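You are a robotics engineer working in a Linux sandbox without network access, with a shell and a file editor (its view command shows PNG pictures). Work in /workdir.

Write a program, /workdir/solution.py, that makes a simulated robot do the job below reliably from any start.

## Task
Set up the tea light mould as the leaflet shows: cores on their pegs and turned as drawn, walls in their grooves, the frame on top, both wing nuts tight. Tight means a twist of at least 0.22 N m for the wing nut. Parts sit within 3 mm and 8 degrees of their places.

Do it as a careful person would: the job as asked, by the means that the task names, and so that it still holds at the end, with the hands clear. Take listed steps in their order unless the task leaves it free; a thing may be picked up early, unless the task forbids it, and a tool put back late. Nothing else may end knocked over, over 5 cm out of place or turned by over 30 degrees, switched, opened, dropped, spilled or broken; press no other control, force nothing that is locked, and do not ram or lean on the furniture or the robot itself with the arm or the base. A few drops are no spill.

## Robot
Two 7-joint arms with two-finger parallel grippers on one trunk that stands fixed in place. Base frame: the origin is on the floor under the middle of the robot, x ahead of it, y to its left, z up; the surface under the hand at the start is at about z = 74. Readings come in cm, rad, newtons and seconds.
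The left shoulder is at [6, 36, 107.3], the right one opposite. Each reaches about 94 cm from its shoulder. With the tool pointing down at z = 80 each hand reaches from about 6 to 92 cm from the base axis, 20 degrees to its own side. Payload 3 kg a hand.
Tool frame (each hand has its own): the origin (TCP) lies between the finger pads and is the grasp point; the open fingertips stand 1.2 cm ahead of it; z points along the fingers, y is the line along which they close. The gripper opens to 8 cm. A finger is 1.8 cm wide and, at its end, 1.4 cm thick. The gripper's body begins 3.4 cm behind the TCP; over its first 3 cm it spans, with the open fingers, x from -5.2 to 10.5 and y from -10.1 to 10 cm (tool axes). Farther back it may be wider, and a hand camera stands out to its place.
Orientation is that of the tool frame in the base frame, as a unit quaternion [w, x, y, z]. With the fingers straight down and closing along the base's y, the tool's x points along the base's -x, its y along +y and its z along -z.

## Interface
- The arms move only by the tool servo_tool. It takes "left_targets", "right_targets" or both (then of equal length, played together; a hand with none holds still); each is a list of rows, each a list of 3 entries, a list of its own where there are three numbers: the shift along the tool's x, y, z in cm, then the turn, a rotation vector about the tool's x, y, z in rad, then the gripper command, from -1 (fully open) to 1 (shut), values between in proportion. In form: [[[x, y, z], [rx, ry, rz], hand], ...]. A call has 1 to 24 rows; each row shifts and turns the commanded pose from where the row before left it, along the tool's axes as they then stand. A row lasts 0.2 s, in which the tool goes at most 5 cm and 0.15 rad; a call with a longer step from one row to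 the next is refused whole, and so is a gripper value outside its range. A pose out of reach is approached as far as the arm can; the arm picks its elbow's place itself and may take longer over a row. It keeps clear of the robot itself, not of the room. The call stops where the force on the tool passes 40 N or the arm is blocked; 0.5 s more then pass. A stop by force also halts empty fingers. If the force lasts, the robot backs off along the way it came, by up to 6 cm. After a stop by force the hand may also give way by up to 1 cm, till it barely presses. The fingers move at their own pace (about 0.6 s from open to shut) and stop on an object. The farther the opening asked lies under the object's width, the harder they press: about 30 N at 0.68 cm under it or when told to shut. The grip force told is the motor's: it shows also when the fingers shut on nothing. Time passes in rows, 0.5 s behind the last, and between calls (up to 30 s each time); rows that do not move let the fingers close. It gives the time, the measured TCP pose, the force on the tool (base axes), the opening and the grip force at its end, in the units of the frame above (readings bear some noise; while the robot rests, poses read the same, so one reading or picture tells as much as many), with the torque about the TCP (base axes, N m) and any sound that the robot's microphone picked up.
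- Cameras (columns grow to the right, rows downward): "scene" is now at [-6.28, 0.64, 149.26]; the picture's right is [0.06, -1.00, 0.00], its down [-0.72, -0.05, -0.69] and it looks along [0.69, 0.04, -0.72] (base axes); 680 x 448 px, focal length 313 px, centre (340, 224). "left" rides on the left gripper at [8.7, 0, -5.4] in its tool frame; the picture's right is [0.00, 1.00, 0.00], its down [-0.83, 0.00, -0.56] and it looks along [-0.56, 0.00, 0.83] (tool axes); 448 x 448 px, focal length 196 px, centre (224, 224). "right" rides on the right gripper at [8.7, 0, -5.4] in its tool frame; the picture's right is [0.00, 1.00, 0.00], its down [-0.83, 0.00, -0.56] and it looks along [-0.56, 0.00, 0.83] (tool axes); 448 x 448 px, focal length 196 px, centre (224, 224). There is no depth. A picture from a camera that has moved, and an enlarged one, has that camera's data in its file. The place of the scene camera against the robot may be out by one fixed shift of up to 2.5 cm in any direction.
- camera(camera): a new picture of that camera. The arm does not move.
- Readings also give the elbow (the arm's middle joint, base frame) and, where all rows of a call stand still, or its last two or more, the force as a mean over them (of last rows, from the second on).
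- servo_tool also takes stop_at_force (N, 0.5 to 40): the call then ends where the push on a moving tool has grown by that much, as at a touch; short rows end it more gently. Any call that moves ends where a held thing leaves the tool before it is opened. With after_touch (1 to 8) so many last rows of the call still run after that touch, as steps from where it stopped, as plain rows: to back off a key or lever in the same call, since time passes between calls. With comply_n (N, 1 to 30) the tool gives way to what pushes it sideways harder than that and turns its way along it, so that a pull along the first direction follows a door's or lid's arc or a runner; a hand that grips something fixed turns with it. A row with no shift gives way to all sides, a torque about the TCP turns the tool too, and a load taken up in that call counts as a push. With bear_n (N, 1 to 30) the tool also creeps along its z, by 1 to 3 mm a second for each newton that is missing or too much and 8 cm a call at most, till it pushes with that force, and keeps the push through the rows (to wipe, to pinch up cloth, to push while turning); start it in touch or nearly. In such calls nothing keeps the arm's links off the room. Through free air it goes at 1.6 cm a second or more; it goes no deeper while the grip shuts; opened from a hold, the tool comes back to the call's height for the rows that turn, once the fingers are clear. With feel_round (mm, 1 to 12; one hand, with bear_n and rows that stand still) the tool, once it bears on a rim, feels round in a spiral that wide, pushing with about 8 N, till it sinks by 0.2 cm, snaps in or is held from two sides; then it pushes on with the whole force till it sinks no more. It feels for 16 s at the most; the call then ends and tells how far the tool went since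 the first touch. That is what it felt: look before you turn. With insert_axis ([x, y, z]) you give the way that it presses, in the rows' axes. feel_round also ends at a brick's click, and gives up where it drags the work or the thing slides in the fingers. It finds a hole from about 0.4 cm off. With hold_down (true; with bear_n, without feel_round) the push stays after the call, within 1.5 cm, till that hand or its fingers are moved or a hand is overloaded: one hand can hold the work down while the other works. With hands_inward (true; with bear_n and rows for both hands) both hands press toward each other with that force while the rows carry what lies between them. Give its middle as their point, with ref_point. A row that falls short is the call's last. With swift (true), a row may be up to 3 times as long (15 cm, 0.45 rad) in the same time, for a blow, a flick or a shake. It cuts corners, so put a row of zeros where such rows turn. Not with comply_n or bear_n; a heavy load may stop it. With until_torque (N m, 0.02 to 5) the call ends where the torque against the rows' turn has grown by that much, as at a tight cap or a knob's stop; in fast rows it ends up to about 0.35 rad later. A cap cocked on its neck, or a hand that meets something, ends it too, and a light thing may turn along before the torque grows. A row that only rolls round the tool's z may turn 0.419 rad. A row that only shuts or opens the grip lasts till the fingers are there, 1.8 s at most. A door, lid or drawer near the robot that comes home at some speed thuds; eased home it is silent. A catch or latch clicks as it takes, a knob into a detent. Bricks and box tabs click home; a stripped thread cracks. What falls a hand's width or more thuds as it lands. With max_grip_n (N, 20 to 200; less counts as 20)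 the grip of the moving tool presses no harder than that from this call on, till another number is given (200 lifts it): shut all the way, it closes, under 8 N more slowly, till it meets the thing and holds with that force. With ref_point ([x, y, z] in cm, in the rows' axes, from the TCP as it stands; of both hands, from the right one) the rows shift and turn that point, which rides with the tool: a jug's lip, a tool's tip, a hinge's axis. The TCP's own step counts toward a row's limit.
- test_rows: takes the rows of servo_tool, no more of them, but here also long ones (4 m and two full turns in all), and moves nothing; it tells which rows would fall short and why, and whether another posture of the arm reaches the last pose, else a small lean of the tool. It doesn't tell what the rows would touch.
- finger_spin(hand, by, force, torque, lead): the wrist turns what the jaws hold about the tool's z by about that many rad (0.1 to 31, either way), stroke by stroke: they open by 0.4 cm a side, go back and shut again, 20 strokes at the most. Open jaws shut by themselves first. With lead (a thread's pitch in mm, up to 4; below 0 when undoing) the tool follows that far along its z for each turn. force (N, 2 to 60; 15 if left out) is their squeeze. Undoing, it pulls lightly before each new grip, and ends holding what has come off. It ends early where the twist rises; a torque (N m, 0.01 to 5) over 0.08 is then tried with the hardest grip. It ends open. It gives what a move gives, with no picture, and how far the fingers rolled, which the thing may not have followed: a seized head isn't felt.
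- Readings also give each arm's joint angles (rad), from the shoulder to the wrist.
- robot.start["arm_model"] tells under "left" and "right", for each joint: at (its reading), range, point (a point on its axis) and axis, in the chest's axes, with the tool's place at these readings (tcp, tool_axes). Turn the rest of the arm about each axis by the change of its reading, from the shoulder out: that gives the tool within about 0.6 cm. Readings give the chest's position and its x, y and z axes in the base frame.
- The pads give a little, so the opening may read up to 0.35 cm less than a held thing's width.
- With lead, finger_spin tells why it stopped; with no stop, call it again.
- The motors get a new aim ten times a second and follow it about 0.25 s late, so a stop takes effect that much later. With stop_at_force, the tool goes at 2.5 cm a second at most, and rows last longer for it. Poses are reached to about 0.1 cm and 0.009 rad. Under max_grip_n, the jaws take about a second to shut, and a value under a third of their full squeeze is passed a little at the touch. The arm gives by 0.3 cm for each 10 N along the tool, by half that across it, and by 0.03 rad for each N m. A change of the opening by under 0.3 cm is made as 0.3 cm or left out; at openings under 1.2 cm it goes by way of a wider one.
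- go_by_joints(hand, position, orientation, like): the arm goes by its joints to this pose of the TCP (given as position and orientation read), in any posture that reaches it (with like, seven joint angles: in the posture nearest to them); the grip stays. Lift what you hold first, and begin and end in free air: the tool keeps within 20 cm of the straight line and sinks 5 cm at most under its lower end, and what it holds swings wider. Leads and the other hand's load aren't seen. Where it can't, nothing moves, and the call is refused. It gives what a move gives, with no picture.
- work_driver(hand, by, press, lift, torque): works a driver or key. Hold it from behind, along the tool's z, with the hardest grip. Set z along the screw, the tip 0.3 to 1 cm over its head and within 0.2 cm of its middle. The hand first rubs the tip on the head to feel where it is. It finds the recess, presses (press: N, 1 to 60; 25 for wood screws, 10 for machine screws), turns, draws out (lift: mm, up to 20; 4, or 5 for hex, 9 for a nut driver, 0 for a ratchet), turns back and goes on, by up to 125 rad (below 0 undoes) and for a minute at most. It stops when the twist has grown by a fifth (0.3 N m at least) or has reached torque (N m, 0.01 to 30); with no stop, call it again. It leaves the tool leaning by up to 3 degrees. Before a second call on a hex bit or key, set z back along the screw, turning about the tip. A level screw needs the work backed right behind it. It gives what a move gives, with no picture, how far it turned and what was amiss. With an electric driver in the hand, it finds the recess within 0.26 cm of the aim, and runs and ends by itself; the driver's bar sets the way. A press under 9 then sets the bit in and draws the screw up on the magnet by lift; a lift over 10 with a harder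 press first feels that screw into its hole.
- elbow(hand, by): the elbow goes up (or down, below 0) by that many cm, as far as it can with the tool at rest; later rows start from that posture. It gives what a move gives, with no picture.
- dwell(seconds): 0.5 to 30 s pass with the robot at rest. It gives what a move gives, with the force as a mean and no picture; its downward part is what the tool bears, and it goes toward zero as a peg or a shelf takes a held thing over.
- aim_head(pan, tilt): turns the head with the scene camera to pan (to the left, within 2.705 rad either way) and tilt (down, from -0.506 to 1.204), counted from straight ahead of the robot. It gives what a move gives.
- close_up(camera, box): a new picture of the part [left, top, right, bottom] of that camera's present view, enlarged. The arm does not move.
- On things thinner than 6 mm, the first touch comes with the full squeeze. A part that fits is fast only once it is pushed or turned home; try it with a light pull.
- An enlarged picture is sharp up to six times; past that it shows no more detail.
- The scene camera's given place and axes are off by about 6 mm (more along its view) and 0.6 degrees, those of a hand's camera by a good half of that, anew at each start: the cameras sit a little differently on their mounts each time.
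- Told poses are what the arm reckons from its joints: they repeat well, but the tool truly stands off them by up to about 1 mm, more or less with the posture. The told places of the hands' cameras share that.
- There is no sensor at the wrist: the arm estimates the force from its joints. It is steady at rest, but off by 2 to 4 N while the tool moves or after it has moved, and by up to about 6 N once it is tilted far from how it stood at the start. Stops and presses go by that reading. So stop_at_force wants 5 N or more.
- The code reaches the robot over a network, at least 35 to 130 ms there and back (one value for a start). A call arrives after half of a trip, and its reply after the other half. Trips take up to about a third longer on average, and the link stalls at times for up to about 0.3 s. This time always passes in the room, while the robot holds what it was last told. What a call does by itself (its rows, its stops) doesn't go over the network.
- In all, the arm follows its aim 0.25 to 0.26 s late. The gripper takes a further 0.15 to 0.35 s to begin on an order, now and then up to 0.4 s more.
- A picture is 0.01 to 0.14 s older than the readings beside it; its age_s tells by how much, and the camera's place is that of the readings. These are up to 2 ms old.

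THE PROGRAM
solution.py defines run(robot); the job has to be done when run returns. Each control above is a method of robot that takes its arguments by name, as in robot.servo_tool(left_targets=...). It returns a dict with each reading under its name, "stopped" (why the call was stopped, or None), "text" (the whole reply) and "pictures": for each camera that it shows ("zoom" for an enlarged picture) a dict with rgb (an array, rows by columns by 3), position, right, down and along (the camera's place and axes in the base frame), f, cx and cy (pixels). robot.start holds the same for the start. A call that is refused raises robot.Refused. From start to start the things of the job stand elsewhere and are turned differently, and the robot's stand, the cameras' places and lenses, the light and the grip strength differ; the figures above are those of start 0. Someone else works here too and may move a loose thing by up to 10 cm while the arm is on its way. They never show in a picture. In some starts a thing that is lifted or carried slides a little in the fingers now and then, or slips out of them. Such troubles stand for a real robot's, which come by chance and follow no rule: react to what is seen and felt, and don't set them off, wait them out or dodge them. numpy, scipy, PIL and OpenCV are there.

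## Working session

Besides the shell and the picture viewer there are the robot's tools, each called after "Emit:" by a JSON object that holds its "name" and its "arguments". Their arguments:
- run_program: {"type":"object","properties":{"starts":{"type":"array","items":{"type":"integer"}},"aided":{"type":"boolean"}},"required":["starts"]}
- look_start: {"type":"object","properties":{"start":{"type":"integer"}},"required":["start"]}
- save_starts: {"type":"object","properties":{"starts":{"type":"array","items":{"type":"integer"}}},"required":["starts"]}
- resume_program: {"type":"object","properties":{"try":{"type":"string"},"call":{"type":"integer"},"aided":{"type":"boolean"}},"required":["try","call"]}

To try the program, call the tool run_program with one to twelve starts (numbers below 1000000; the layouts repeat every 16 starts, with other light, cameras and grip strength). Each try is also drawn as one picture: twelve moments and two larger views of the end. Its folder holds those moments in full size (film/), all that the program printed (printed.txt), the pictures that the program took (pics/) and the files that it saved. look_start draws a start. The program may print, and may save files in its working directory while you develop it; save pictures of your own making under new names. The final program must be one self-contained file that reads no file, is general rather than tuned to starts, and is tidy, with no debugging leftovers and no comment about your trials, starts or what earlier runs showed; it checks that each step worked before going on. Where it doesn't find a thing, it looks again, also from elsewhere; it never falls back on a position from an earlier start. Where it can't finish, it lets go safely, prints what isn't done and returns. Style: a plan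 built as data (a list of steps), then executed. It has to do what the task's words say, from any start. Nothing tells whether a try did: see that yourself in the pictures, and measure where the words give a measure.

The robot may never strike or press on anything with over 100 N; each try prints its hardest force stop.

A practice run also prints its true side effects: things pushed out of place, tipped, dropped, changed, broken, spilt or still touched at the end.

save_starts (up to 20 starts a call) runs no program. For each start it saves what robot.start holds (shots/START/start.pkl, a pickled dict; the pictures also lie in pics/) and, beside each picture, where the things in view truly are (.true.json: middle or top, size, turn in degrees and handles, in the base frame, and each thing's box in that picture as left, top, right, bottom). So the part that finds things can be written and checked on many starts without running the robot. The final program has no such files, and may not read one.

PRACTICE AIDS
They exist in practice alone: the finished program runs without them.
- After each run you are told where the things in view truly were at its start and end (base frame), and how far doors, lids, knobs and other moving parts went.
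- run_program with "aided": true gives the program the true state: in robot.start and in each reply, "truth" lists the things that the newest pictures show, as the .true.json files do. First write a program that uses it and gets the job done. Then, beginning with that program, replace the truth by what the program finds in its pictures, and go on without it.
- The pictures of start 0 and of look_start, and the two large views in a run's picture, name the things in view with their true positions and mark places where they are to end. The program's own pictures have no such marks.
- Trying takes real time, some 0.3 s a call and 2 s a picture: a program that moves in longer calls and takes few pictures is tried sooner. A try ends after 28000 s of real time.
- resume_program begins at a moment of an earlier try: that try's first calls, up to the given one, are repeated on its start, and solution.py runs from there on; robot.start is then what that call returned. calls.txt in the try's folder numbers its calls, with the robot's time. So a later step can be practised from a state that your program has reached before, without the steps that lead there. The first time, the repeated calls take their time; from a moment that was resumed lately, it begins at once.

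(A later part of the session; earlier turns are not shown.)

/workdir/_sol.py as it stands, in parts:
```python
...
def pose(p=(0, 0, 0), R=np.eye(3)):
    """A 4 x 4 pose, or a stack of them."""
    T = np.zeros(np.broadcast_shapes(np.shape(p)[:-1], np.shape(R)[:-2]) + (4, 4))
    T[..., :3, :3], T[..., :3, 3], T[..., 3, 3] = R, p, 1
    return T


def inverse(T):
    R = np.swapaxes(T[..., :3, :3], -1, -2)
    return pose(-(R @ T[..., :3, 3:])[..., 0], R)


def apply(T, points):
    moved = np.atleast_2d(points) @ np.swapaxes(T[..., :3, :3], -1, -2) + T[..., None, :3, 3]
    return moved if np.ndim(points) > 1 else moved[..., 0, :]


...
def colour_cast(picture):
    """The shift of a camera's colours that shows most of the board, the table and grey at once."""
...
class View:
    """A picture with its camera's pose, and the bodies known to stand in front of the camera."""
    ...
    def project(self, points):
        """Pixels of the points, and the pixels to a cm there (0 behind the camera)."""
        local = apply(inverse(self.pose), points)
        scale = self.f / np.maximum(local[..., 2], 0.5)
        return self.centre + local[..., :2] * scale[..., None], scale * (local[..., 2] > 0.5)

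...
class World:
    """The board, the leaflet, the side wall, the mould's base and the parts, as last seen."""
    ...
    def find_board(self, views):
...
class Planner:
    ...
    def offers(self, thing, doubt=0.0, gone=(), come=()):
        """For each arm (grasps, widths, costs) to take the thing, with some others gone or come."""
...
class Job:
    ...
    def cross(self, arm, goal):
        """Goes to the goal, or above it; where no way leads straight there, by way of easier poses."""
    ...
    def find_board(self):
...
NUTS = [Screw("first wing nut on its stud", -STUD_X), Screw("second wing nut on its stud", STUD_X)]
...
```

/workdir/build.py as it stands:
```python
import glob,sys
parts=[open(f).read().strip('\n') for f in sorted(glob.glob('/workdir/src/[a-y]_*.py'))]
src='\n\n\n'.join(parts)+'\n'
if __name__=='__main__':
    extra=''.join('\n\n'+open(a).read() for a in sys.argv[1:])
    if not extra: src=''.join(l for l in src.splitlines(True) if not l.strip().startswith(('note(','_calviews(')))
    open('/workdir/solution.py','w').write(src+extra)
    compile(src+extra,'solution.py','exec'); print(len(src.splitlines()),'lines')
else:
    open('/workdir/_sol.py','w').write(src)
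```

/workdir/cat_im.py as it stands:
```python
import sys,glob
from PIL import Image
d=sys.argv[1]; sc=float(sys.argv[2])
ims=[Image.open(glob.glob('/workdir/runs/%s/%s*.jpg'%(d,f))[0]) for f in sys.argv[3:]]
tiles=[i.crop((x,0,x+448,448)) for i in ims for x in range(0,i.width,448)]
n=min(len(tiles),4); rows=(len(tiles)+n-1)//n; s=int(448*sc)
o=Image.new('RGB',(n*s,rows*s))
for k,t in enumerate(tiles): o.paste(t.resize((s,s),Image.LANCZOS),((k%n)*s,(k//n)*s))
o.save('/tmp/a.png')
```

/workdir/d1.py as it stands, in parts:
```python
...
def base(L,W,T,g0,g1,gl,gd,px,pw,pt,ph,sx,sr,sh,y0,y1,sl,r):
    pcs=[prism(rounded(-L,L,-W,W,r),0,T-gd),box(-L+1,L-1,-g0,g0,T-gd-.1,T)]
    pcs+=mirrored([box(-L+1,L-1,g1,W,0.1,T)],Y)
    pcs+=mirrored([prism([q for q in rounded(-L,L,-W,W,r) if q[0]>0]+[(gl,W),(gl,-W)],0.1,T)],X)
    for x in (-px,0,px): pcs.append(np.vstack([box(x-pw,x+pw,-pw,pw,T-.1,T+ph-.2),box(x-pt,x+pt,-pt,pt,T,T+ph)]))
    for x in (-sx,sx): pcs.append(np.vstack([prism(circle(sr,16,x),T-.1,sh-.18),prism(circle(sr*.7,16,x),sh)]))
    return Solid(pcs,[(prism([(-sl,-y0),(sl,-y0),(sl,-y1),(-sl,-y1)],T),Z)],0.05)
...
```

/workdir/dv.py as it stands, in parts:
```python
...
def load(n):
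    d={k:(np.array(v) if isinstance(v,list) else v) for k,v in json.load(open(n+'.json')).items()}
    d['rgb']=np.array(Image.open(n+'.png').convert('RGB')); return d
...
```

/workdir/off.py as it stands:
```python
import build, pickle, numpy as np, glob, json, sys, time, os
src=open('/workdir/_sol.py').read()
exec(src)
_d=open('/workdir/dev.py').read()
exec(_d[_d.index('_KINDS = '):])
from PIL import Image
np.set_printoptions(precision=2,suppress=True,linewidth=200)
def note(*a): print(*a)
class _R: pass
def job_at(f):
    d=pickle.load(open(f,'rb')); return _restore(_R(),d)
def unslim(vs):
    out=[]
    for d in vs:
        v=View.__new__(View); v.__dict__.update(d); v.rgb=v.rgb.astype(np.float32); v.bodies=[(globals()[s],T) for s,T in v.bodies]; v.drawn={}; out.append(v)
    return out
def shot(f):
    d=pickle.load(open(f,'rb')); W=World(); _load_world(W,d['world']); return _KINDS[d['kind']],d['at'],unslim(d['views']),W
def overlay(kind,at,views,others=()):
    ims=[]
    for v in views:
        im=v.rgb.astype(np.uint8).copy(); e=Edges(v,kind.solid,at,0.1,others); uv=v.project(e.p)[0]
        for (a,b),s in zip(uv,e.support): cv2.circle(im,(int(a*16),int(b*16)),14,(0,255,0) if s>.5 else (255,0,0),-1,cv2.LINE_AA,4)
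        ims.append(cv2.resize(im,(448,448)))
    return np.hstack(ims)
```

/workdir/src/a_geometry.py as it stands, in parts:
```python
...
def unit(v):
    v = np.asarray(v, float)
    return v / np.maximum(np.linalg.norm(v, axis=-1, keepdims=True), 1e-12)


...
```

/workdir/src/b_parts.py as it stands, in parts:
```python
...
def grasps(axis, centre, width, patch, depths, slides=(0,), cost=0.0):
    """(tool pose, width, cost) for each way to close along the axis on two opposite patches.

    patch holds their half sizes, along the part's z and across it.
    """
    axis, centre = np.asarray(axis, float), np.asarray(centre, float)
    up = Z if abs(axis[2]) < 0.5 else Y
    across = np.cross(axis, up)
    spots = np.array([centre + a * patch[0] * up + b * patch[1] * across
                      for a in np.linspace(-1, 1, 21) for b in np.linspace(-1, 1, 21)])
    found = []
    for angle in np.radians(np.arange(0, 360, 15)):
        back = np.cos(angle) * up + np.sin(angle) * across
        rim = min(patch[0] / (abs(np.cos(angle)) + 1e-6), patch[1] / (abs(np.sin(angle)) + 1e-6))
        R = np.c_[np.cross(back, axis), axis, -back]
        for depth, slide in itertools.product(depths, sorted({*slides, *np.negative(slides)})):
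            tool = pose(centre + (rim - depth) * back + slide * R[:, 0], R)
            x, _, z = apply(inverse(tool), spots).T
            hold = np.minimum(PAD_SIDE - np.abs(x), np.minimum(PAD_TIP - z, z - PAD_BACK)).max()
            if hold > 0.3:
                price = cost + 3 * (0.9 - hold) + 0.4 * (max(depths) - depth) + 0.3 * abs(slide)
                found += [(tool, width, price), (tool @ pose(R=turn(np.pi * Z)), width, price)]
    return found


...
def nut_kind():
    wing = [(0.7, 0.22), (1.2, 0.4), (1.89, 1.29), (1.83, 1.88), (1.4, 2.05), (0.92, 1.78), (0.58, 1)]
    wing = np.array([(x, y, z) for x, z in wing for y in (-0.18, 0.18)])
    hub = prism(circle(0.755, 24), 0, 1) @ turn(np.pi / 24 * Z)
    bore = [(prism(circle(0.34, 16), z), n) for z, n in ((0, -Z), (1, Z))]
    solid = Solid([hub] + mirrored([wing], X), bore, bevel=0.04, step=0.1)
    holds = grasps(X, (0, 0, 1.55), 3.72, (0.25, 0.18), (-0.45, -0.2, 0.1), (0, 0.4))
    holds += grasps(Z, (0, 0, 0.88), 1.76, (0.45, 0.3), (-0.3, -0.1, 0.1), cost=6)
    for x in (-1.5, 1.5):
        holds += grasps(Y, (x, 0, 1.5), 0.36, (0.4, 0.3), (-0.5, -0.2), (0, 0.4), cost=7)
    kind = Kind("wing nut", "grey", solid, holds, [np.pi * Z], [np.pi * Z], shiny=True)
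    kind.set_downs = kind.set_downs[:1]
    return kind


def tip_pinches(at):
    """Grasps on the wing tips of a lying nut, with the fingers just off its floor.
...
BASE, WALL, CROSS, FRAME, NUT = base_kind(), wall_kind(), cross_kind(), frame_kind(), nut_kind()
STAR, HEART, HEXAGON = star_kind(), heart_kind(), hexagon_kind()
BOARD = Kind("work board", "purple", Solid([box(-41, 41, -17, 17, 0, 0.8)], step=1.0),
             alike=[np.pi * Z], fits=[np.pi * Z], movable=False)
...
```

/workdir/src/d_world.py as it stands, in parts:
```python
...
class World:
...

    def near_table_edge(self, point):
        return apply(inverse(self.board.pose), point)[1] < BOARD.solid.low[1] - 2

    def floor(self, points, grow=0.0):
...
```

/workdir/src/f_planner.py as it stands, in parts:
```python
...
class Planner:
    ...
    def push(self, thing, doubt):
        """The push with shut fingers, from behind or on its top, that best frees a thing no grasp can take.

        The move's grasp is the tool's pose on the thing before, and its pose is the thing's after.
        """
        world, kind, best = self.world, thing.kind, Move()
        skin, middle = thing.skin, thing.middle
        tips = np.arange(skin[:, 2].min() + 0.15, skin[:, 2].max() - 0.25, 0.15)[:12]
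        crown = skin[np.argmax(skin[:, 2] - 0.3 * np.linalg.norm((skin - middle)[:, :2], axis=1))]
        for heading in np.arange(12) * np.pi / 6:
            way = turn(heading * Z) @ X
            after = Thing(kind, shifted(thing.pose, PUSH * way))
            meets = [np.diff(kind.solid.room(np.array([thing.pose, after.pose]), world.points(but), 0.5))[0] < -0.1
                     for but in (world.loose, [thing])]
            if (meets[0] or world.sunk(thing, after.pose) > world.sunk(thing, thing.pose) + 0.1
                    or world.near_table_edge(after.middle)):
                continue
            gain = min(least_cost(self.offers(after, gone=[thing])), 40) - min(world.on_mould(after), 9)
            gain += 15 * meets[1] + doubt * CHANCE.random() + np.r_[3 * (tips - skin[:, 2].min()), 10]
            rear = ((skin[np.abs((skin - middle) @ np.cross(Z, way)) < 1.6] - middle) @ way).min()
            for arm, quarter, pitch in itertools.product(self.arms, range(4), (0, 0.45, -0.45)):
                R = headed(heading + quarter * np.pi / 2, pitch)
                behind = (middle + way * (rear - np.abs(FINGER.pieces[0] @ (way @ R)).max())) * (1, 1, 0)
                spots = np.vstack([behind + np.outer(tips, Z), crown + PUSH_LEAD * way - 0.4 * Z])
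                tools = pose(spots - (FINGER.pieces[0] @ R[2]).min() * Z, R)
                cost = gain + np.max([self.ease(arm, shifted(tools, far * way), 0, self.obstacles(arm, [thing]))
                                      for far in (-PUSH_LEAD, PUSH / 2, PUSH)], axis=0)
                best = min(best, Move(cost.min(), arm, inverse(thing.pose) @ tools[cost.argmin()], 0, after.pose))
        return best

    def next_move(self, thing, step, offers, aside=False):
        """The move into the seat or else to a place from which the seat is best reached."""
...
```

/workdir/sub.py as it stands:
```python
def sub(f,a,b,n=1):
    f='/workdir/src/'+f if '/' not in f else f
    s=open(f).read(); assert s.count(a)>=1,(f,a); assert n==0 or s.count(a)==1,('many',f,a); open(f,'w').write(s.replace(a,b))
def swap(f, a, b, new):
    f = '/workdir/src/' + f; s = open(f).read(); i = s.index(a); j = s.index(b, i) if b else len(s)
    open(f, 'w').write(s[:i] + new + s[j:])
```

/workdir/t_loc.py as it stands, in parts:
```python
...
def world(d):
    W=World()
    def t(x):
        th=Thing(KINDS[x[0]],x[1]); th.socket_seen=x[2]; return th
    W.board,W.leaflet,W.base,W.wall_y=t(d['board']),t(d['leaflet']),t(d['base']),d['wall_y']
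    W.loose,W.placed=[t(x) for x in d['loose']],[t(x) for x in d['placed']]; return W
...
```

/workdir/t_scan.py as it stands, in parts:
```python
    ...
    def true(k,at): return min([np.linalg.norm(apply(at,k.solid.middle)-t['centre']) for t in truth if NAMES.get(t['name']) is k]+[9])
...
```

```bash
cd /workdir; grep -n -i "wing\|nudge\|push" runs/043_start315/log.txt | head -60 | cut -c1-200; ls runs/043_start315 | head -80; ls runs/043_start315/film
```

```text
1: 182 parts star(54.5,-24.0) hear(65.0,22.4) hexa(79.1,-10.4) cros(77.7,14.1) cros(51.3,15.7) cros(81.7,4.1) cros(84.4,-20.3) clam(56.1,-3.4) groo(64.0,-29.5) groo(72.1,36.8) wing(73.9,-33.9) wing(64
4: 397 parts star(54.6,-24.0) hear(65.1,22.4) hexa(79.5,-10.0) cros(51.5,15.9) cros(77.7,14.2) cros(81.8,4.3) cros(84.5,-20.0) clam(56.3,-3.2) groo(64.1,-29.2) groo(72.3,36.9) wing(73.9,-33.5) wing(48
197:1199 STEP first wing nut on its stud cp 565
198:1206     o118_loc_wing e0.77 c0.74 [ 73.99 -33.57  75.56] moved [ 0.05 -0.1  -0.01] up [-0.  1. -0.] off level 0.01
199:1215     o119_loc_wing e0.73 c0.70 [48.4  22.34 74.64] moved [ 0.08 -0.03 -0.07] up [-0.    0.88 -0.48] off level 0.00
200:1223     o120_loc_wing e0.82 c0.64 [ 73.95 -33.57  75.55] moved [-0.04  0.   -0.01] up [-0.  1. -0.] off level 0.00
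201:1224   move wing nut right cost 16.5 w3.68 tilt 40>34 [ 78.21 -35.7   75.  ] grasp [-0.    0.85  1.53]
202:1230     o121_tr_wing e0.74 c0.81 [-0.03 -0.04  0.  ] [ 0. -0.  0.]
204:1236     o122_tr_wing e0.79 c0.78 [ 0.01 -0.03  0.02] [ 2.6 -1.3 -0. ]
205:1237   move wing nut right cost 8.6 w3.72 tilt 40>34 [ 78.21 -35.65  74.96] grasp [0.02 0.8  1.6 ]
206:1243     o123_tr_wing e0.79 c0.68 [-0.07 -0.11  0.08] [-0.5  0.1  0. ]
207:1249 STEP first wing nut on its stud cp 608
208:1256     o124_loc_wing e0.74 c0.54 [ 78.26 -35.76  75.84] moved [ 0.05 -0.33  0.01] up [ 0. -0.  1.] off level 0.01
209:1257   move wing nut right cost 1.3 w3.72 tilt 0>0 home grasp [0.  0.  1.7]
210:1260     o125_tr_wing e0.83 c0.44 [-0.03  0.02 -0.  ] [ 0.  -0.   0.5]
212:1266     o126_tr_wing e0.90 c0.71 [-0.05 -0.05 -0.04] [-1.8 -0.1 -0.1]
213:1266   move wing nut right cost 1.1 w3.69 tilt 0>2 home grasp [-0.05 -0.02  1.74]
214:1271     o127_tr_wing e0.88 c0.83 [ 0.04 -0.09 -0.03] [0.  0.3 0. ]
216:1281     o129_tr_wing e0.89 c0.85 [0.05 0.   0.03] [ 0.4 -0.3  0.3]
220:1299   check first wing nut e0.84 [-0.01 -0.01 -0.13] 1.03  
221:1299 STEP second wing nut on its stud cp 646
222:1309     o132_loc_wing e0.81 c0.68 [48.37 22.32 74.64] moved [-0.02 -0.02  0.  ] up [-0.    0.88 -0.48] off level 0.01
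223:1328 STEP second wing nut on its stud cp 666
224:1334     o133_loc_wing e0.74 c0.72 [48.31 25.73 74.64] moved [-0.06 -0.09 -0.  ] up [ 0.    0.88 -0.48] off level 0.01
225:1348 STEP second wing nut on its stud cp 679
226:1355     o134_loc_wing e0.79 c0.81 [48.89 23.23 74.66] moved [0.58 1.   0.02] up [ 0.    0.88 -0.48] off level 0.01
227:1366 STEP second wing nut on its stud cp 694
228:1372     o135_loc_wing e0.72 c0.87 [47.88 21.22 74.64] moved [-1.01  1.5  -0.01] up [ 0.    0.88 -0.48] off level 0.00
229:1373 TROUBLE the wing nut cannot be taken as it lies @ bring shift nudge call 701
230:1393 parts wing(47.9,21.2)
232:1404   check first wing nut e0.83 [ 0.01 -0.01 -0.11] 1.04  
233:1404 STEP second wing nut on its stud cp 722
234:1414     o138_loc_wing e0.78 c0.74 [47.83 21.25 74.63] moved [-0.05  0.02 -0.01] up [-0.    0.88 -0.48] off level 0.02
235:1414 TROUBLE the wing nut cannot be taken as it lies @ bring shift nudge call 731
236:1433 parts wing(47.8,21.2)
238:1443   check first wing nut e0.81 [ 0.   -0.   -0.14] 1.04  
239:1443 STEP second wing nut on its stud cp 752
240:1454     o141_loc_wing e0.80 c0.74 [47.84 21.24 74.64] moved [ 0.01 -0.01  0.01] up [-0.    0.88 -0.48] off level 0.01
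241:1455 TROUBLE the wing nut cannot be taken as it lies @ bring shift nudge call 762
242:1476 parts wing(47.8,21.2)
244:1490   check first wing nut e0.73 [-0.01 -0.01 -0.16] 0.82  
245:1490 STEP second wing nut on its stud cp 783
246:1501     o144_loc_wing e0.81 c0.74 [47.83 21.27 74.63] moved [-0.    0.03 -0.01] up [-0.    0.88 -0.48] off level 0.02
247:1501 TROUBLE the wing nut cannot be taken as it lies @ bring shift nudge call 792
248:1520 parts wing(47.8,21.3)
250:1530   check first wing nut e0.80 [ 0.03 -0.02 -0.09] 1.01  
251:1530 STEP second wing nut on its stud cp 815
252:1539     o147_loc_wing e0.86 c0.56 [47.8  21.24 74.65] moved [-0.04 -0.03  0.02] up [ 0.    0.88 -0.48] off level 0.00
253:1540 TROUBLE the wing nut cannot be taken as it lies @ bring shift nudge call 824
254:1562 parts wing(47.8,21.2)
256:1571   check first wing nut e0.83 [ 0.02 -0.03 -0.12] 1.06  
257:1571 STEP second wing nut on its stud cp 845
258:1581     o150_loc_wing e0.81 c0.72 [47.83 21.26 74.65] moved [ 0.03  0.02 -0.  ] up [-0.    0.88 -0.48] off level 0.00
259:1582 TROUBLE the wing nut cannot be taken as it lies @ bring shift nudge call 855
260:1599 parts wing(47.8,21.3)
262:1609   check first wing nut e0.83 [ 0.01 -0.01 -0.11] 1.03  
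263:1609 STEP second wing nut on its stud cp 876
264:1617     o153_loc_wing e0.80 c0.75 [47.84 21.23 74.64] moved [ 0.01 -0.03 -0.01] up [ 0.    0.88 -0.48] off level 0.01
265:1617 TROUBLE the wing nut cannot be taken as it lies @ bring shift nudge call 885
266:1634 parts wing(47.8,21.2)
cal_left_73.pkl
cal_right_45.pkl
calls.txt
cp131.pkl
cp172.pkl
cp242.pkl
cp301.pkl
cp337.pkl
cp406.pkl
cp444.pkl
cp484.pkl
cp526.pkl
cp565.pkl
cp608.pkl
cp646.pkl
cp666.pkl
cp679.pkl
cp694.pkl
cp722.pkl
cp73.pkl
cp752.pkl
cp783.pkl
cp815.pkl
cp845.pkl
cp876.pkl
cp907.pkl
cp936.pkl
cp966.pkl
cp997.pkl
film
film.png
log.txt
o001_survey.pkl
o002_survey.pkl
o003_loc_star.jpg
o003_loc_star.pkl
o004_tr_star.jpg
o004_tr_star.pkl
o005_tr_star.jpg
o005_tr_star.pkl
o006_tr_star.jpg
o006_tr_star.pkl
o007_tr_star.jpg
o007_tr_star.pkl
o008_tr_mould.jpg
o008_tr_mould.pkl
o009_tr_star.jpg
o009_tr_star.pkl
o010_tr_mould.jpg
o010_tr_mould.pkl
o011_tr_mould.jpg
o011_tr_mould.pkl
o012_tr_star.jpg
o012_tr_star.pkl
o013_loc_heart.jpg
o013_loc_heart.pkl
o014_tr_heart.jpg
o014_tr_heart.pkl
o015_tr_heart.jpg
o015_tr_heart.pkl
o016_tr_heart.jpg
o016_tr_heart.pkl
o017_tr_mould.jpg
o017_tr_mould.pkl
o018_tr_heart.jpg
o018_tr_heart.pkl
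o019_tr_mould.jpg
o019_tr_mould.pkl
o020_tr_mould.jpg
o020_tr_mould.pkl
o021_tr_heart.jpg
o021_tr_heart.pkl
o022_loc_hexagon.jpg
o022_loc_hexagon.pkl
o023_loc_hexagon.jpg
o023_loc_hexagon.pkl
o024_loc_hexagon.jpg
o024_loc_hexagon.pkl
o025_tr_hexagon.jpg
o025_tr_hexagon.pkl
00_0s.png
01_61s.png
02_101s.png
03_179s.png
04_255s.png
05_353s.png
06_546s.png
07_751s.png
08_979s.png
09_1146s.png
10_1344s.png
11_1530s.png
```

```bash
cd /workdir; head -5 runs/043_start315/log.txt | cut -c1-400; python3 cat_im.py 043_start315 1 o119 o132 o135; cat > /tmp/t.py <<'E'
exec(open("off.py").read())
for cp in (646,694,722):
    j=job_at('runs/043_start315/cp%d.pkl'%cp); W=j.world; P=j.planner
    t=[t for t in W.loose if t.kind is NUT][0]
    print(cp, t.middle, 'local', apply(inverse(W.board.pose),t.middle), 'board', W.board.pose[:3,3], W.board.pose[:3,0], 'axes', t.pose[:3,:3].T)
    print(' base', W.base.pose[:3,3], W.base.pose[:3,0])
    print(' offers', {a.side:(np.isfinite(c).sum(), c.min()) for a,(g,w,c) in P.offers(t).items()}, 'pinches', len(tip_pinches(t.pose)))
E
python3 /tmp/t.py
```

```text
 182 parts star(54.5,-24.0) hear(65.0,22.4) hexa(79.1,-10.4) cros(77.7,14.1) cros(51.3,15.7) cros(81.7,4.1) cros(84.4,-20.3) clam(56.1,-3.4) groo(64.0,-29.5) groo(72.1,36.8) wing(73.9,-33.9) wing(64.6,-3.5)
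 225 mount right [ 0.13 -0.15  0.25 -0.32  0.31  0.02] base [68.94 -0.2  74.83] yaw -82.78
 267 mount left [ 0.18  0.    0.54 -0.09 -0.18 -0.09] base [68.9  -0.29 74.79] yaw -82.84
 397 parts star(54.6,-24.0) hear(65.1,22.4) hexa(79.5,-10.0) cros(51.5,15.9) cros(77.7,14.2) cros(81.8,4.3) cros(84.5,-20.0) clam(56.3,-3.2) groo(64.1,-29.2) groo(72.3,36.9) wing(73.9,-33.5) wing(48.3,22.4)
 397 STEP star core on its peg cp 73
646 [48.4  22.34 74.64] local [-25.72 -18.9    0.65] board [68.13 -2.74 73.99] [ 0.03 -1.   -0.  ] axes [[-0.99 -0.12 -0.  ]
 [-0.06  0.47  0.88]
 [-0.1   0.87 -0.48]]
 base [68.93 -0.18 74.81] [ 0.12 -0.99 -0.  ]
 offers {'left': (np.int64(0), np.float64(inf)), 'right': (np.int64(0), np.float64(inf))} pinches 34
694 [48.89 19.73 74.66] local [-23.09 -18.5    0.66] board [68.13 -2.74 73.99] [ 0.03 -1.   -0.  ] axes [[-0.77 -0.64  0.  ]
 [-0.3   0.37  0.88]
 [-0.56  0.68 -0.48]]
 base [68.93 -0.18 74.81] [ 0.12 -0.99 -0.  ]
 offers {'left': (np.int64(0), np.float64(inf)), 'right': (np.int64(0), np.float64(inf))} pinches 34
722 [47.88 21.22 74.64] local [-24.62 -19.45   0.65] board [68.13 -2.74 73.99] [ 0.03 -1.   -0.  ] axes [[-0.88  0.47  0.  ]
 [ 0.22  0.42  0.88]
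 [ 0.41  0.78 -0.48]]
 base [68.9  -0.18 74.82] [ 0.12 -0.99 -0.  ]
 offers {'left': (np.int64(0), np.float64(inf)), 'right': (np.int64(0), np.float64(inf))} pinches 34
```

View /workdir/runs/043_start315/film/11_1530s.png

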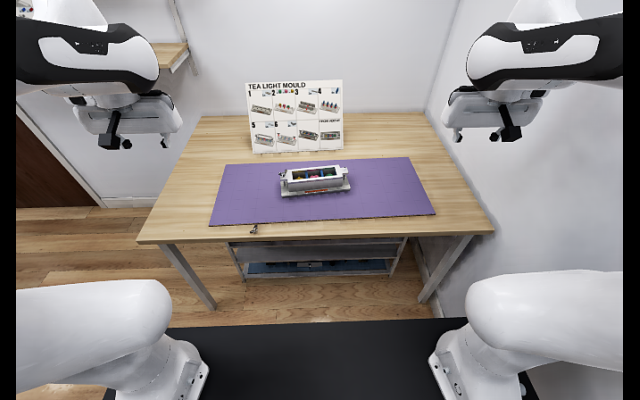

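```bash
cd /workdir; cat > /tmp/t.py <<'E'
exec(open("off.py").read())
for s in range(100,132):
    f='shots/%d/start.pkl'%s
    if not os.path.exists(f): continue
    st=pickle.load(open(f,'rb'))
    pic=st['pictures']['scene']; v=View(pic,colour_cast(pic)); W=World()
    ok=W.find_board([v])
    out=[]
    for x in (-35,0,35):
        y=np.arange(-17.5,-40,-0.1); line=apply(W.board.pose,np.c_[np.full(len(y),x),y,0*y])
        uv=v.project(line)[0]
        rgb=pic['rgb'].astype(float)
        from scipy.ndimage import map_coordinates
        g=map_coordinates(rgb.mean(2),[uv[:,1],uv[:,0]],order=1)
        d=g[8:]-g[:-8]
        k=np.argmin(d[10:150])+10+4
        out.append(round(-17-y[k],1))
    tr=json.load(open(glob.glob('shots/%d/pics/*scene.true.json'%s)[0]))
    tr=tr if isinstance(tr,list) else tr.get('things',tr)
    nuts=[np.round(t.get('middle',t.get('top')),1).tolist() for t in tr if 'nut' in t['name']]
    print(s,s%16,ok,W.board.pose[:2,3],out,nuts)
E
python3 /tmp/t.py 2>&1 | tail -40
```

```text
Traceback (most recent call last):
  File "/tmp/t.py", line 20, in <module>
    nuts=[np.round(t.get('middle',t.get('top')),1).tolist() for t in tr if 'nut' in t['name']]
          ~~~~~~~~^^^^^^^^^^^^^^^^^^^^^^^^^^^^^^^^
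TypeError: unsupported operand type(s) for *: 'NoneType' and 'float'
```

```bash
cd /workdir; cat src/e_arm.py; cat dev_run.py; cat mkcp.py
```

```text
# ---------------------------------------------------------------- the arms

PALM_FRONT = Solid(PALM.pieces[:1], step=3)
# Balls that hold an arm: share of the way from elbow to wrist, offset towards the trunk, radius.
LINKS = np.array([(0, -5.5, 6), (0, 5.5, 6), (0.2, 0, 6), (0.4, 0, 6), (0.6, 2, 6), (0.8, 7, 5), (1, 7, 5.5),
                  (1, 0, 7.5)])
GRIP_FORCE = 35
FELL_SHORT = "the arm fell short"


class Trouble(Exception):
    """A step did not go as meant."""


class Lost(Trouble):
    """A thing is not where it was thought to be."""

    def __init__(self, thing, how="is not where it was"):
        super().__init__(f"the {thing.kind.name} {how}")
        self.thing = thing


class Load:
    """A thing in a hand: grasp is the tool's pose in the thing's own axes."""

    def __init__(self, thing, grasp, width):
        self.thing, self.grasp, self.width = thing, grasp, width


class Arm:
    """One arm with its gripper and camera, and a model of its joints."""

    def __init__(self, robot, side, readings):
        self.robot, self.side, self.readings = robot, side, readings
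        self.sign = 1 if side == "left" else -1
        model = robot.start["arm_model"][side]
        chest = pose(robot.start["chest position"], np.transpose(robot.start["chest axes"]))
        self.points, self.axes = apply(chest, model["point"]), unit(model["axis"]) @ chest[:3, :3].T
        self.zero_tool = chest @ pose(model["tcp"], np.transpose(model["tool_axes"]))
        self.zero, self.limits = np.array(model["at"]), np.array(model["range"])
        self.aim, self.opening, self.load = self.tool, FULL_GAP, None
        self.mount, self.cast = np.eye(4), colour_cast(robot.start["pictures"][side])

    # ------------------------------------------------------------ readings

    @property
    def tool(self):
        w, x, y, z = self.readings[self.side + "_orientation"]
        return pose(self.readings[self.side + "_position"], Rotation.from_quat([x, y, z, w]).as_matrix())

    @property
    def gap(self):
        return self.readings[self.side + "_finger_gap"]

    @property
    def order(self):
        return float(1 - self.opening / 4)

    @property
    def joints(self):
        return np.array(self.readings[self.side + "_joint angles"])

    @property
    def bodies(self):
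        return [(PALM_FRONT, self.tool)] + [(FINGER, T) for T in finger_poses(self.tool, self.gap)]

    def holding(self):
        """The present grasp, as the one offer to move the load."""
        return {self: (self.load.grasp[None], np.array([self.load.width]), np.zeros(1))}

    # ------------------------------------------------------------ the model

    def forward(self, q):
        """Tool poses, and each joint's point and axis, for rows of joint angles."""
        T, points, axes = np.eye(4), [], []
        for k in range(7):
            R = turn(np.outer(q[:, k] - self.zero[k], self.axes[k]))
            T = T @ pose(self.points[k] - R @ self.points[k], R)
            points.append(apply(T, self.points[k]))
            axes.append(T[:, :3, :3] @ self.axes[k])
        return T @ self.zero_tool, np.stack(points, 1), np.stack(axes, 1)

    def solve(self, tools, margin=0.2):
        """Joint angles for tool poses, with the elbow up, and which of the poses they reach."""
        home = np.array([0, 0.3, 0, 2.0, 0, 0.7, 0])
        q = np.tile(home, (len(tools), 1))
        for turn_number in range(30):
            T, points, axes = self.forward(q)
            z = T[:, :3, 2]
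            miss = np.c_[(tools - T)[:, :3, 3] / 30, np.cross(z, tools[:, :3, 2])]
            turning = axes - z[:, None] * np.sum(axes * z[:, None], -1, keepdims=True)
            J = np.concatenate([np.cross(axes, T[:, None, :3, 3] - points) / 30, turning], -1)[:, :6]
            pull = (home - q)[:, :6] * (0.3 if turn_number < 22 else 0)
            want = miss - np.einsum("njk,nj->nk", J, pull)
            normal = np.swapaxes(J, 1, 2) @ J + 0.003 * np.eye(6)
            step = pull + (J @ np.linalg.solve(normal, want[..., None]))[..., 0]
            q[:, :6] += step / np.maximum(1, np.abs(step).max(1, keepdims=True) / 0.4)
            q = q.clip(self.limits[:, 0] + 0.06, self.limits[:, 1] - 0.06)
            q[:, 3] = q[:, 3].clip(0.6, None)
        roll = np.arctan2(np.sum(np.cross(T[:, :3, 0], tools[:, :3, 0]) * axes[:, 6], -1),
                          np.sum(T[:, :3, 0] * tools[:, :3, 0], -1))
        middle, half = self.limits[6].mean(), np.ptp(self.limits[6]) / 2
        q[:, 6] = middle + (roll - middle + np.pi) % (2 * np.pi) - np.pi
        return q, (np.linalg.norm(miss, axis=1) < 0.006) & (np.abs(q[:, 6] - middle) < half - margin)

    def track(self, tools):
        """The joint angles with which the arm will follow the poses: it moves its joints least."""
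        rows = [self.joints]
        for tool in np.repeat(tools, 2, axis=0):
            T, points, axes = (v[0] for v in self.forward(rows[-1][None]))
            J = np.c_[np.cross(axes, T[:3, 3] - points), 30 * axes].T
            rows.append(rows[-1] + np.linalg.pinv(J) @ (difference(tool, T) * np.repeat((1, 30), 3)))
        return np.array(rows[2::2])

    def roll_room(self):
        """How far the tool can still roll backwards and forwards about its z."""
        room = np.abs(self.limits[6] - self.joints[6]) - 0.2
        return room if self.axes[6] @ self.zero_tool[:3, 2] > 0 else room[::-1]

    def slack(self, q):
        return np.minimum(q - self.limits[:, 0], self.limits[:, 1] - q)

    def strain(self, q):
        """A cost for postures near the stretched arm or a joint's limit."""
        return 6 * np.maximum(0, 1.1 - q[:, 3]) + 4 * np.maximum(0, 0.5 - self.slack(q)).sum(1)

    def links(self, q):
        """The middles of the balls of LINKS."""
        _, points, axes = self.forward(q)
        return np.stack([(1 - s) * points[:, 3] + s * points[:, 5] - self.sign * aside * axes[:, 5 if s else 3]
                         for s, aside, _ in LINKS], 1)

    def skin(self, tool=None, q=None):
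        """Points on the hand and the arm, as they stand or at a pose."""
        tool, q = (self.tool, self.joints) if tool is None else (tool, q)
        ball = unit(lattice(1, 1, 1, step=0.5))
        arm = self.links(q[None])[0][:, None] + LINKS[:, 2, None, None] * ball
        hand = [apply(tool, PALM.skin)] + [apply(T, FINGER.skin) for T in finger_poses(tool, self.gap)]
        return np.vstack(hand + list(arm))

    # ------------------------------------------------------------ moving

    def call(self, name, **arguments):
        reply = getattr(self.robot, name)(**arguments)
        self.readings.update(reply)
        if self.load is not None:
            self.load.thing.pose = self.tool @ inverse(self.load.grasp)
        return reply

    def rows(self, poses):
        steps = [inverse(A) @ B for A, B in zip(poses, poses[1:])]
        return {self.side + "_targets": [[T[:3, 3].tolist(), turn_vector(T[:3, :3]).tolist(), self.order]
                                         for T in steps]}

    def can_follow(self, path):
        some = np.unique(np.linspace(0, len(path) - 1, 25).round().astype(int))
        reply = self.robot.test_rows(**self.rows([path[k] for k in some]))
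        return "row" not in str(reply.get(self.side + " hand would fall short"))

    def follow(self, path, step=4.5, **options):
        """Moves through the poses; tells why it stopped early, if it did."""
        poses = [self.aim]
        for goal in path:
            poses += between(poses[-1], goal, step, 0.135 if self.load is None else 0.1)
        for first in range(0, len(poses) - 1, 24):
            stopped = self.stretch(poses[first:first + 25], **options)
            if stopped:
                return stopped
        return None

    def stretch(self, poses, **options):
        """One call's worth of poses; a small miss at their end is made up for once."""
        goal = poses[-1]
        for _ in range(2):
            stopped = self.call("servo_tool", **self.rows([self.aim, *poses[1:]]), **options)["stopped"]
            distance, angle = apart(self.tool, goal)
            there = not stopped and distance < 0.3 and angle < 0.03
            self.aim = nudged(goal, 0.3 * difference(self.tool, goal)) if there else self.tool
            self.check_load()
            if there or stopped or distance > 2 or angle > 0.2:
                break
            poses = [self.aim, *between(self.aim, goal, 1.0, 0.1)]
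        return stopped or (None if distance < 0.5 and angle < 0.05 else FELL_SHORT)

    def check_load(self):
        if self.load is not None and self.gap < self.load.width - 0.7:
            thing, self.load = self.load.thing, None
            raise Lost(thing, "slipped out of the fingers")

    def arrives(self, path, step=4.5, **options):
        """Moves through the poses, none of which should touch; tells whether the arm reached that far."""
        stopped = self.follow(path, step, **options)
        if stopped and stopped != FELL_SHORT:
            raise Trouble(f"a move of the {self.side} arm ended early: {stopped}")
        return not stopped

    def go(self, *path, **options):
        if not self.arrives(path, **options):
            raise Trouble(f"the {self.side} arm fell short")

    def straighten(self):
        """Brings the elbow back on top, from where it has wandered, with the tool where it is."""
        q, reached = self.solve(self.aim[None], margin=0)
        count = int(np.abs(q[0] - self.joints).max() / 0.25 + 0.2) * reached[0]
        x, y, z, w = Rotation.from_matrix(self.aim[:3, :3]).as_quat().tolist()
        for like in np.linspace(self.joints, q[0], count + 1)[1:]:
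            with contextlib.suppress(self.robot.Refused):
                self.call("go_by_joints", hand=self.side, position=self.aim[:3, 3].tolist(),
                          orientation=[w, x, y, z], like=like.tolist())
            self.check_load()

    def press(self, force, rub=(), **options):
        """Creeps straight down till the tool bears with the force, and rubs along by the given shifts."""
        rows = [[(shift @ self.tool[:3, :3]).tolist(), [0, 0, 0], self.order] for shift in [0 * Z] * 5 + list(rub)]
        self.call("servo_tool", **{self.side + "_targets": rows}, bear_n=force,
                  insert_axis=(-self.tool[2, :3]).tolist(), **options)
        self.aim = self.tool
        self.check_load()

    def roll(self, angle, step=0.4, **options):
        """Rolls the tool about its z; tells how far it came, and why it stopped early, if it did."""
        count, goal = int(np.clip(np.ceil(abs(angle) / step), 1, 24)), self.aim @ pose(R=turn(angle * Z))
        rows = [[[0, 0, 0], [0, 0, angle / count], self.order]] * count
        halfway = self.tool @ pose(R=turn(angle / 2 * Z))
        stopped = self.call("servo_tool", **{self.side + "_targets": rows}, **options)["stopped"]
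        self.aim = self.tool if stopped or apart(self.tool, goal)[1] > 0.05 else goal
        return angle / 2 + turn_vector((inverse(halfway) @ self.tool)[:3, :3])[2], stopped

    def set_gap(self, gap, **options):
        self.opening = min(gap, FULL_GAP)
        still = [[[0, 0, 0], [0, 0, 0], self.order]] * 3
        self.call("servo_tool", **{self.side + "_targets": still}, **options)

    def shut(self):
        self.set_gap(0, max_grip_n=GRIP_FORCE)

    # ------------------------------------------------------------ looking

    def view(self, about=None, radius=0.0):
        """The hand camera's picture, or its enlarged part that shows a ball."""
        if about is None:
            picture = self.call("camera", camera=self.side)["pictures"][self.side]
        else:
            local = apply(inverse(self.tool @ CAMERA @ self.mount), about)
            scale = CAMERA_FOCUS / max(local[2], 1.0)
            half = np.clip(radius * scale * np.linalg.norm(local) / max(local[2], 1.0), 38, CAMERA_SIZE / 2)
            u, v = np.clip(CAMERA_SIZE / 2 + scale * local[:2], half, CAMERA_SIZE - half)
            frame = [int(u - half), int(v - half), int(u + half), int(v + half)]
            picture = self.call("close_up", camera=self.side, box=frame)["pictures"]["zoom"]
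        return View(picture, self.cast, self.mount, self.bodies)
_run, _Job = run, Job
def _adv(cls):
    f = cls.advance
    def g(self, job):
        note('STEP', self.words, 'cp', _checkpoint(job)); return f(self, job)
    cls.advance = g
_adv(Fit); _adv(Tighten)
_wrap(Job, 'suspect', lambda j, r, t: note('TROUBLE', t, '@', ' '.join(f.name for f in _tb.extract_tb(t.__traceback__)[1:] if f.name not in 'g advance'), 'call', _CALLS[0]))
_lf = World.locate_fitted
def _lfit(self, step, thing, views):
    m = _lf(self, step, thing, views); ok = m.edges > step.proof and step.accepts(self, m.pose)
    d = difference(m.pose @ pose(step.kind.pivot), self.base.pose @ step.place @ pose(step.kind.pivot))
    f = _overlay('fit', step.kind, m.pose, views, self.bodies([thing])) if not ok or m.edges < 0.55 else ''
    if f: _keep(f, kind=step.kind.name, at=thing.pose, views=_slim(views))
    note('  check', step.words[:14], 'e%.2f' % m.edges, d[:3], '%.2f' % mismatch(step.kind, m.pose, self.base.pose @ step.place), '' if ok else 'BAD', f); return m
World.locate_fitted = _lfit
def run(robot):
    global Job
    r = _Counting(robot)
    if 'CPS' in globals():
        CP = min(CPS.items(), key=lambda kv: np.abs(np.array(kv[0][:6]) - np.r_[robot.start['left_position'], robot.start['right_position']]).sum() + 0.01 * abs(kv[0][6] - robot.start['time']))[1]
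        Job = lambda _: globals().get('PATCH', lambda j, s: j)(_restore(r, _pickle.loads(CP)), robot.start)
    try:
        if 'HOOK' in globals(): HOOK(r)
        _run(r)
        j = _JOB[-1]; note('END', len(j.fitted), j.tight, 'calls', _CALLS[0], 'sim', j.arms[0].readings['time'])
    except Exception:
        note('CRASH', _tb.format_exc()[-900:])
import sys, pickle
out = {}
for spec in sys.argv[1:]:
    run, n = spec.split(':')
    d = pickle.load(open(f'runs/{run}/cp{n}.pkl', 'rb'))
    for p in d['start']['pictures'].values():
        p['rgb'] = p['rgb'][::4, ::4].copy()
    out[tuple(round(v) for v in d['readings']['left_position'] + d['readings']['right_position']) + (d['readings']['time'],)] = pickle.dumps(d)
    print(run, n, d['readings']['time'])
open('dev_cp.py', 'w').write('CPS = %r\n' % out)
```

```bash
cd /workdir; python3 - <<'E'
import json,glob
t=json.load(open(glob.glob('shots/107/pics/*scene.true.json')[0])); print(str(t)[:1500])
E
sed -i 's/^    nuts=.*/    nuts=[[v for k,v in t.items() if k in ("middle_cm","middle","top","top_cm","position")] for t in tr if "nut" in str(t)]/' /tmp/t.py; python3 /tmp/t.py 2>&1 | tail -40 | cut -c1-200
```

```text
{'time_s': 0.0, 'things': [{'name': 'mould base', 'centre': [69.0, -0.2, 78.8], 'size': [27.0, 10.8, 8.0], 'yaw': -83.0, 'tilt': 0, 'foot_top_z': [74.8, 82.8], 'box': [309, 198, 398, 235]}, {'name': 'star core', 'centre': [54.8, -23.4, 76.1], 'size': [3.3, 3.2, 2.7], 'yaw': -22.0, 'tilt': 0, 'foot_top_z': [74.8, 77.5], 'box': [428, 244, 441, 259]}, {'name': 'heart core', 'centre': [64.9, 22.8, 76.1], 'size': [3.3, 3.2, 2.7], 'yaw': -108.0, 'tilt': 0, 'foot_top_z': [74.8, 77.5], 'box': [274, 219, 285, 232]}, {'name': 'hexagon core', 'centre': [79.4, -10.1, 76.1], 'size': [3.3, 2.9, 2.7], 'yaw': 120.0, 'tilt':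 0, 'foot_top_z': [74.8, 77.5], 'box': [377, 190, 386, 202]}, {'name': 'grooved wall', 'centre': [72.3, 36.8, 77.0], 'size': [21.0, 1.2, 4.5], 'yaw': -43.0, 'tilt': 0, 'foot_top_z': [74.8, 79.3], 'box': [207, 186, 267, 230]}, {'name': 'grooved wall', 'centre': [64.2, -29.1, 77.0], 'size': [21.0, 1.2, 4.5], 'yaw': -118.0, 'tilt': 0, 'foot_top_z': [74.8, 79.3], 'box': [413, 209, 486, 245]}, {'name': 'cross wall', 'centre': [51.6, 16.0, 76.8], 'size': [1.0, 5.7, 4.0], 'yaw': -124.0, 'tilt': 0, 'foot_top_z': [74.8, 78.8], 'box': [286, 247, 304, 270]}, {'name': 'cross wall', 'centre': [77.8, 14.3, 76.8], 'size': [1.0, 5.7, 4.0], 'yaw': -14.0, 'tilt': 0, 'foot_top_z': [74.8, 78.8], 'box': [300, 190, 318, 204]}, {'name': 'cross wall', 'centre': [81.8, 4.4, 76.8], 'size': [1.0, 5.7, 4.0], 'yaw': 13.0, 'tilt': 0, 'foot_top_z': [74.8, 78.8], 'box': [330, 183, 347, 196]}, {'name': 'c
100 4 True [60.41  7.32] [np.float64(2.2), np.float64(3.5), np.float64(4.7)] [[], []]
101 5 True [67.24  2.61] [np.float64(3.9), np.float64(3.7), np.float64(3.6)] [[], []]
102 6 True [49.09  4.3 ] [np.float64(6.1), np.float64(6.7), np.float64(7.3)] [[], []]
103 7 True [57.83  5.17] [np.float64(5.3), np.float64(4.3), np.float64(3.4)] [[], []]
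104 8 True [53.23  6.73] [np.float64(7.9), np.float64(6.2), np.float64(3.9)] [[], []]
105 9 True [52.93  6.13] [np.float64(4.9), np.float64(4.8), np.float64(4.8)] [[], []]
106 10 True [55.41 11.81] [np.float64(2.7), np.float64(5.1), np.float64(7.6)] [[], []]
107 11 True [67.23 -5.77] [np.float64(4.8), np.float64(6.0), np.float64(7.4)] [[], []]
108 12 True [51.31 10.23] [np.float64(2.7), np.float64(4.9), np.float64(7.2)] [[], []]
109 13 True [52.42  1.36] [np.float64(4.0), np.float64(3.7), np.float64(3.5)] [[], []]
110 14 True [49.03  3.63] [np.float64(5.7), np.float64(4.7), np.float64(4.0)] [[], []]
111 15 True [62.24  3.67] [np.float64(5.9), np.float64(4.7), np.float64(3.8)] [[], []]
112 0 True [64.08 10.92] [np.float64(5.5), np.float64(6.7), np.float64(7.5)] [[], []]
113 1 True [52.91  9.35] [np.float64(4.2), np.float64(4.4), np.float64(4.6)] [[], []]
114 2 True [50.48  0.81] [np.float64(4.3), np.float64(4.9), np.float64(5.2)] [[], []]
115 3 True [56.52  0.43] [np.float64(2.7), np.float64(3.0), np.float64(3.4)] [[], []]
116 4 True [59.52  9.91] [np.float64(2.2), np.float64(3.3), np.float64(4.5)] [[], []]
117 5 True [65.29 -0.65] [np.float64(3.8), np.float64(3.6), np.float64(3.5)] [[], []]
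118 6 True [48.86  1.61] [np.float64(6.1), np.float64(6.7), np.float64(7.4)] [[], []]
119 7 True [56.68  5.1 ] [np.float64(5.4), np.float64(4.7), np.float64(3.5)] [[], []]
120 8 True [52.73  3.47] [np.float64(8.2), np.float64(6.2), np.float64(4.2)] [[], []]
121 9 True [51.74  7.98] [np.float64(5.0), np.float64(4.8), np.float64(5.0)] [[], []]
122 10 True [58.66 10.44] [np.float64(3.0), np.float64(5.4), np.float64(7.7)] [[], []]
123 11 True [68.37 -2.4 ] [np.float64(5.1), np.float64(6.4), np.float64(7.5)] [[], []]
124 12 True [52.56 11.19] [np.float64(2.7), np.float64(5.1), np.float64(7.3)] [[], []]
125 13 True [52.2  -0.04] [np.float64(3.3), np.float64(3.4), np.float64(3.3)] [[], []]
126 14 True [47.01  2.71] [np.float64(5.7), np.float64(4.8), np.float64(3.9)] [[], []]
127 15 True [60.96  2.81] [np.float64(5.7), np.float64(4.6), np.float64(3.5)] [[], []]
128 0 True [63.76 12.04] [np.float64(5.7), np.float64(6.4), np.float64(7.4)] [[], []]
129 1 True [51.24  9.43] [np.float64(3.9), np.float64(3.8), np.float64(3.8)] [[], []]
130 2 True [53.61 -1.16] [np.float64(4.4), np.float64(4.9), np.float64(5.5)] [[], []]
131 3 True [55.74  2.3 ] [np.float64(2.7), np.float64(3.1), np.float64(3.2)] [[], []]
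```

```bash
cd /workdir; cp -r src src_bak43; cat > /tmp/e.py <<'E'
from sub import sub, swap
sub('b_parts.py', """    up = Z if abs(axis[2]) < 0.5 else Y
    across = np.cross(axis, up)
""", """    across = unit(np.cross(axis, Z if abs(axis[2]) < 0.5 else Y))
    up = np.cross(across, axis)
""")
sub('b_parts.py', """    for x in (-1.5, 1.5):
        holds += grasps(Y, (x, 0, 1.5), 0.36, (0.4, 0.3), (-0.5, -0.2), (0, 0.4), cost=7)
""", """    for side in (-1, 1):
        holds += grasps(Y, (1.5 * side, 0, 1.5), 0.36, (0.4, 0.3), (-0.5, -0.2), (0, 0.4), cost=7)
        holds += grasps(unit((0, 0.48 * side, 0.88)), (0, -0.29 * side, 0.88), 1.98, (0.2, 0.2), (-0.66,), cost=9)
""")
sub('d_world.py', """    def near_table_edge(self, point):
        return apply(inverse(self.board.pose), point)[1] < BOARD.solid.low[1] - 2
""", """    def before_board(self, point):
        \"\"\"How far a point lies off the board towards the table's near edge.\"\"\"
        return BOARD.solid.low[1] - apply(inverse(self.board.pose), point)[1]
""")
sub('f_planner.py', """                    or world.near_table_edge(after.middle)):""", """                    or world.before_board(after.middle) > max(2, world.before_board(middle) + 0.1)):""")
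E
PYTHONPATH=. python3 /tmp/e.py; grep -n "def unit" -A4 src/a_geometry.py; cat > /tmp/t.py <<'E'
exec(open("off.py").read())
print([len(k.grasps) for k in (NUT,WALL,CROSS,FRAME,STAR,HEART,HEXAGON)], (np.abs(NUT.widths-1.98)<.01).sum())
for cp in (646,666,679,694,722):
    j=job_at('runs/043_start315/cp%d.pkl'%cp); W=j.world; P=j.planner
    t=[t for t in W.loose if t.kind is NUT][0]
    print(cp, t.middle, 'local', apply(inverse(W.board.pose),t.middle), 'x', t.pose[:3,0])
    o=P.offers(t)
    print(' offers', {a.side:(np.isfinite(c).sum(), c.min(), w[c.argmin()]) for a,(g,w,c) in o.items()})
    m=P.next_move(t,NUTS[1],o); print(' move',m.cost, m and (m.to[:3,3], m.to[2,:3]))
    m=P.push(t,0); print(' push', m.cost, m and (m.to-t.pose)[:3,3])
E
python3 /tmp/t.py; cd /workdir; python3 - <<'E'
import re
exec(''.join(open('src_bak43/'+f).read()+'\n' for f in ('a_geometry.py','b_parts.py')))
print([len(k.grasps) for k in (NUT,WALL,CROSS,FRAME,STAR,HEART,HEXAGON)])
E
```

```text
15:def unit(v):
16-    v = np.asarray(v, float)
17-    return v / np.maximum(np.linalg.norm(v, axis=-1, keepdims=True), 1e-12)
18-
19-
[904, 684, 3512, 288, 4700, 1828, 3120] 48
646 [48.4  22.34 74.64] local [-25.72 -18.9    0.65] x [-0.99 -0.12 -0.  ]
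 offers {'left': (np.int64(2), np.float64(14.786613437029052), np.float64(1.98)), 'right': (np.int64(2), np.float64(16.552159888961686), np.float64(1.98))}
 move 47.32873330658042 (array([ 59.78, -24.93,  76.07]), array([-0.1 ,  0.87, -0.48]))
 push 7.274768769484439 [0.  3.5 0. ]
666 [48.37 25.82 74.64] local [-29.2  -18.81   0.65] x [-0.99 -0.11 -0.  ]
 offers {'left': (np.int64(2), np.float64(14.845921341633602), np.float64(1.98)), 'right': (np.int64(2), np.float64(16.831411270665708), np.float64(1.98))}
 move 47.60798468828444 (array([ 59.78, -24.93,  76.07]), array([-0.1 ,  0.87, -0.48]))
 push 7.390048095994963 [ 0.  -3.5  0. ]
679 [48.31 22.23 74.64] local [-25.61 -18.99   0.64] x [-0.98 -0.19  0.  ]
 offers {'left': (np.int64(2), np.float64(14.863083650032248), np.float64(1.98)), 'right': (np.int64(2), np.float64(16.620038569764723), np.float64(1.98))}
 move 47.39661198738345 (array([ 59.78, -24.93,  76.07]), array([-0.1 ,  0.87, -0.48]))
 push 7.36652016968462 [0.  3.5 0. ]
694 [48.89 19.73 74.66] local [-23.09 -18.5    0.66] x [-0.77 -0.64  0.  ]
 offers {'left': (np.int64(0), np.float64(inf), np.float64(3.72)), 'right': (np.int64(0), np.float64(inf), np.float64(3.72))}
 move inf <__main__.Move object at 0x7f1f60d00150>
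 push 32.39825943602093 [0.  3.5 0. ]
722 [47.88 21.22 74.64] local [-24.62 -19.45   0.65] x [-0.88  0.47  0.  ]
 offers {'left': (np.int64(2), np.float64(14.78493951959869), np.float64(1.98)), 'right': (np.int64(2), np.float64(16.463920780114396), np.float64(1.98))}
 move 47.23851021094892 (array([ 59.78, -24.93,  76.07]), array([-0.1 ,  0.87, -0.48]))
 push 7.335455248243264 [0.  3.5 0. ]
[856, 684, 3512, 288, 4700, 1828, 3120]
```

```bash
cd /workdir; python3 mkcp.py 043_start315:646 043_start315:694 043_start315:722 && python3 build.py dev.py dev_cp.py dev_run.py
```

```text
043_start315 646 954.4
043_start315 694 1045.7
043_start315 722 1087.6
2563 lines
```

Emit:
{"name": "resume_program", "arguments": {"try": "043_start315", "call": 646}}

```text
start 315: the program ran to its end; ended at 1437 s after 254 calls; force stops 0; side effects: none; picture: runs/044_start315/film.png
truly, at the start (base frame, cm): mould base middle [69.0, -0.2, 78.8], turned -83.0 degrees; star core middle [54.8, -23.4, 76.1], turned -22.0 degrees; heart core middle [64.9, 22.8, 76.1], turned -108.0 degrees; hexagon core middle [79.4, -10.1, 76.1], turned 120.0 degrees; grooved wall middle [72.3, 36.8, 77.0], turned -43.0 degrees; grooved wall middle [64.2, -29.1, 77.0], turned -118.0 degrees; cross wall middle [51.6, 16.0, 76.8], turned -124.0 degrees; cross wall middle [77.8, 14.3, 76.8], turned -14.0 degrees; cross wall middle [81.8, 4.4, 76.8], turned 13.0 degrees; cross wall middle [84.5, -20.1, 76.8], turned -144.0 degrees; clamp frame middle [56.4, -3.1, 75.3], turned -88.0 degrees; wing nut middle [48.5, 22.4, 74.6], turned -173.0 degrees; wing nut middle [74.0, -33.5, 75.5], turned 154.0 degrees; work board middle [68.1, -2.8, 74.4], turned -88.0 degrees
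truly, at the end (base frame, cm): mould base middle [68.8, -0.2, 78.8], turned -84.0 degrees; star core middle [68.4, 5.8, 77.7], turned -84.0 degrees; heart core middle [68.8, -0.3, 77.7], turned -83.0 degrees; hexagon core middle [69.5, -6.2, 77.7], turned 96.0 degrees; grooved wall middle [65.7, -0.5, 78.1], turned -84.0 degrees; grooved wall middle [71.9, 0.1, 78.1], turned 96.0 degrees; cross wall middle [69.2, -3.2, 78.4], turned -84.0 degrees; cross wall middle [68.5, 2.8, 78.4], turned -84.0 degrees; cross wall middle [69.8, -9.2, 78.4], turned 96.0 degrees; cross wall middle [67.9, 8.7, 78.4], turned -84.0 degrees; clamp frame middle [68.8, -0.2, 80.9], turned -84.0 degrees; wing nut middle [70.1, -12.1, 82.4], turned 129.0 degrees; wing nut middle [67.6, 11.6, 82.4], turned 36.0 degrees
The mould is set up.
```

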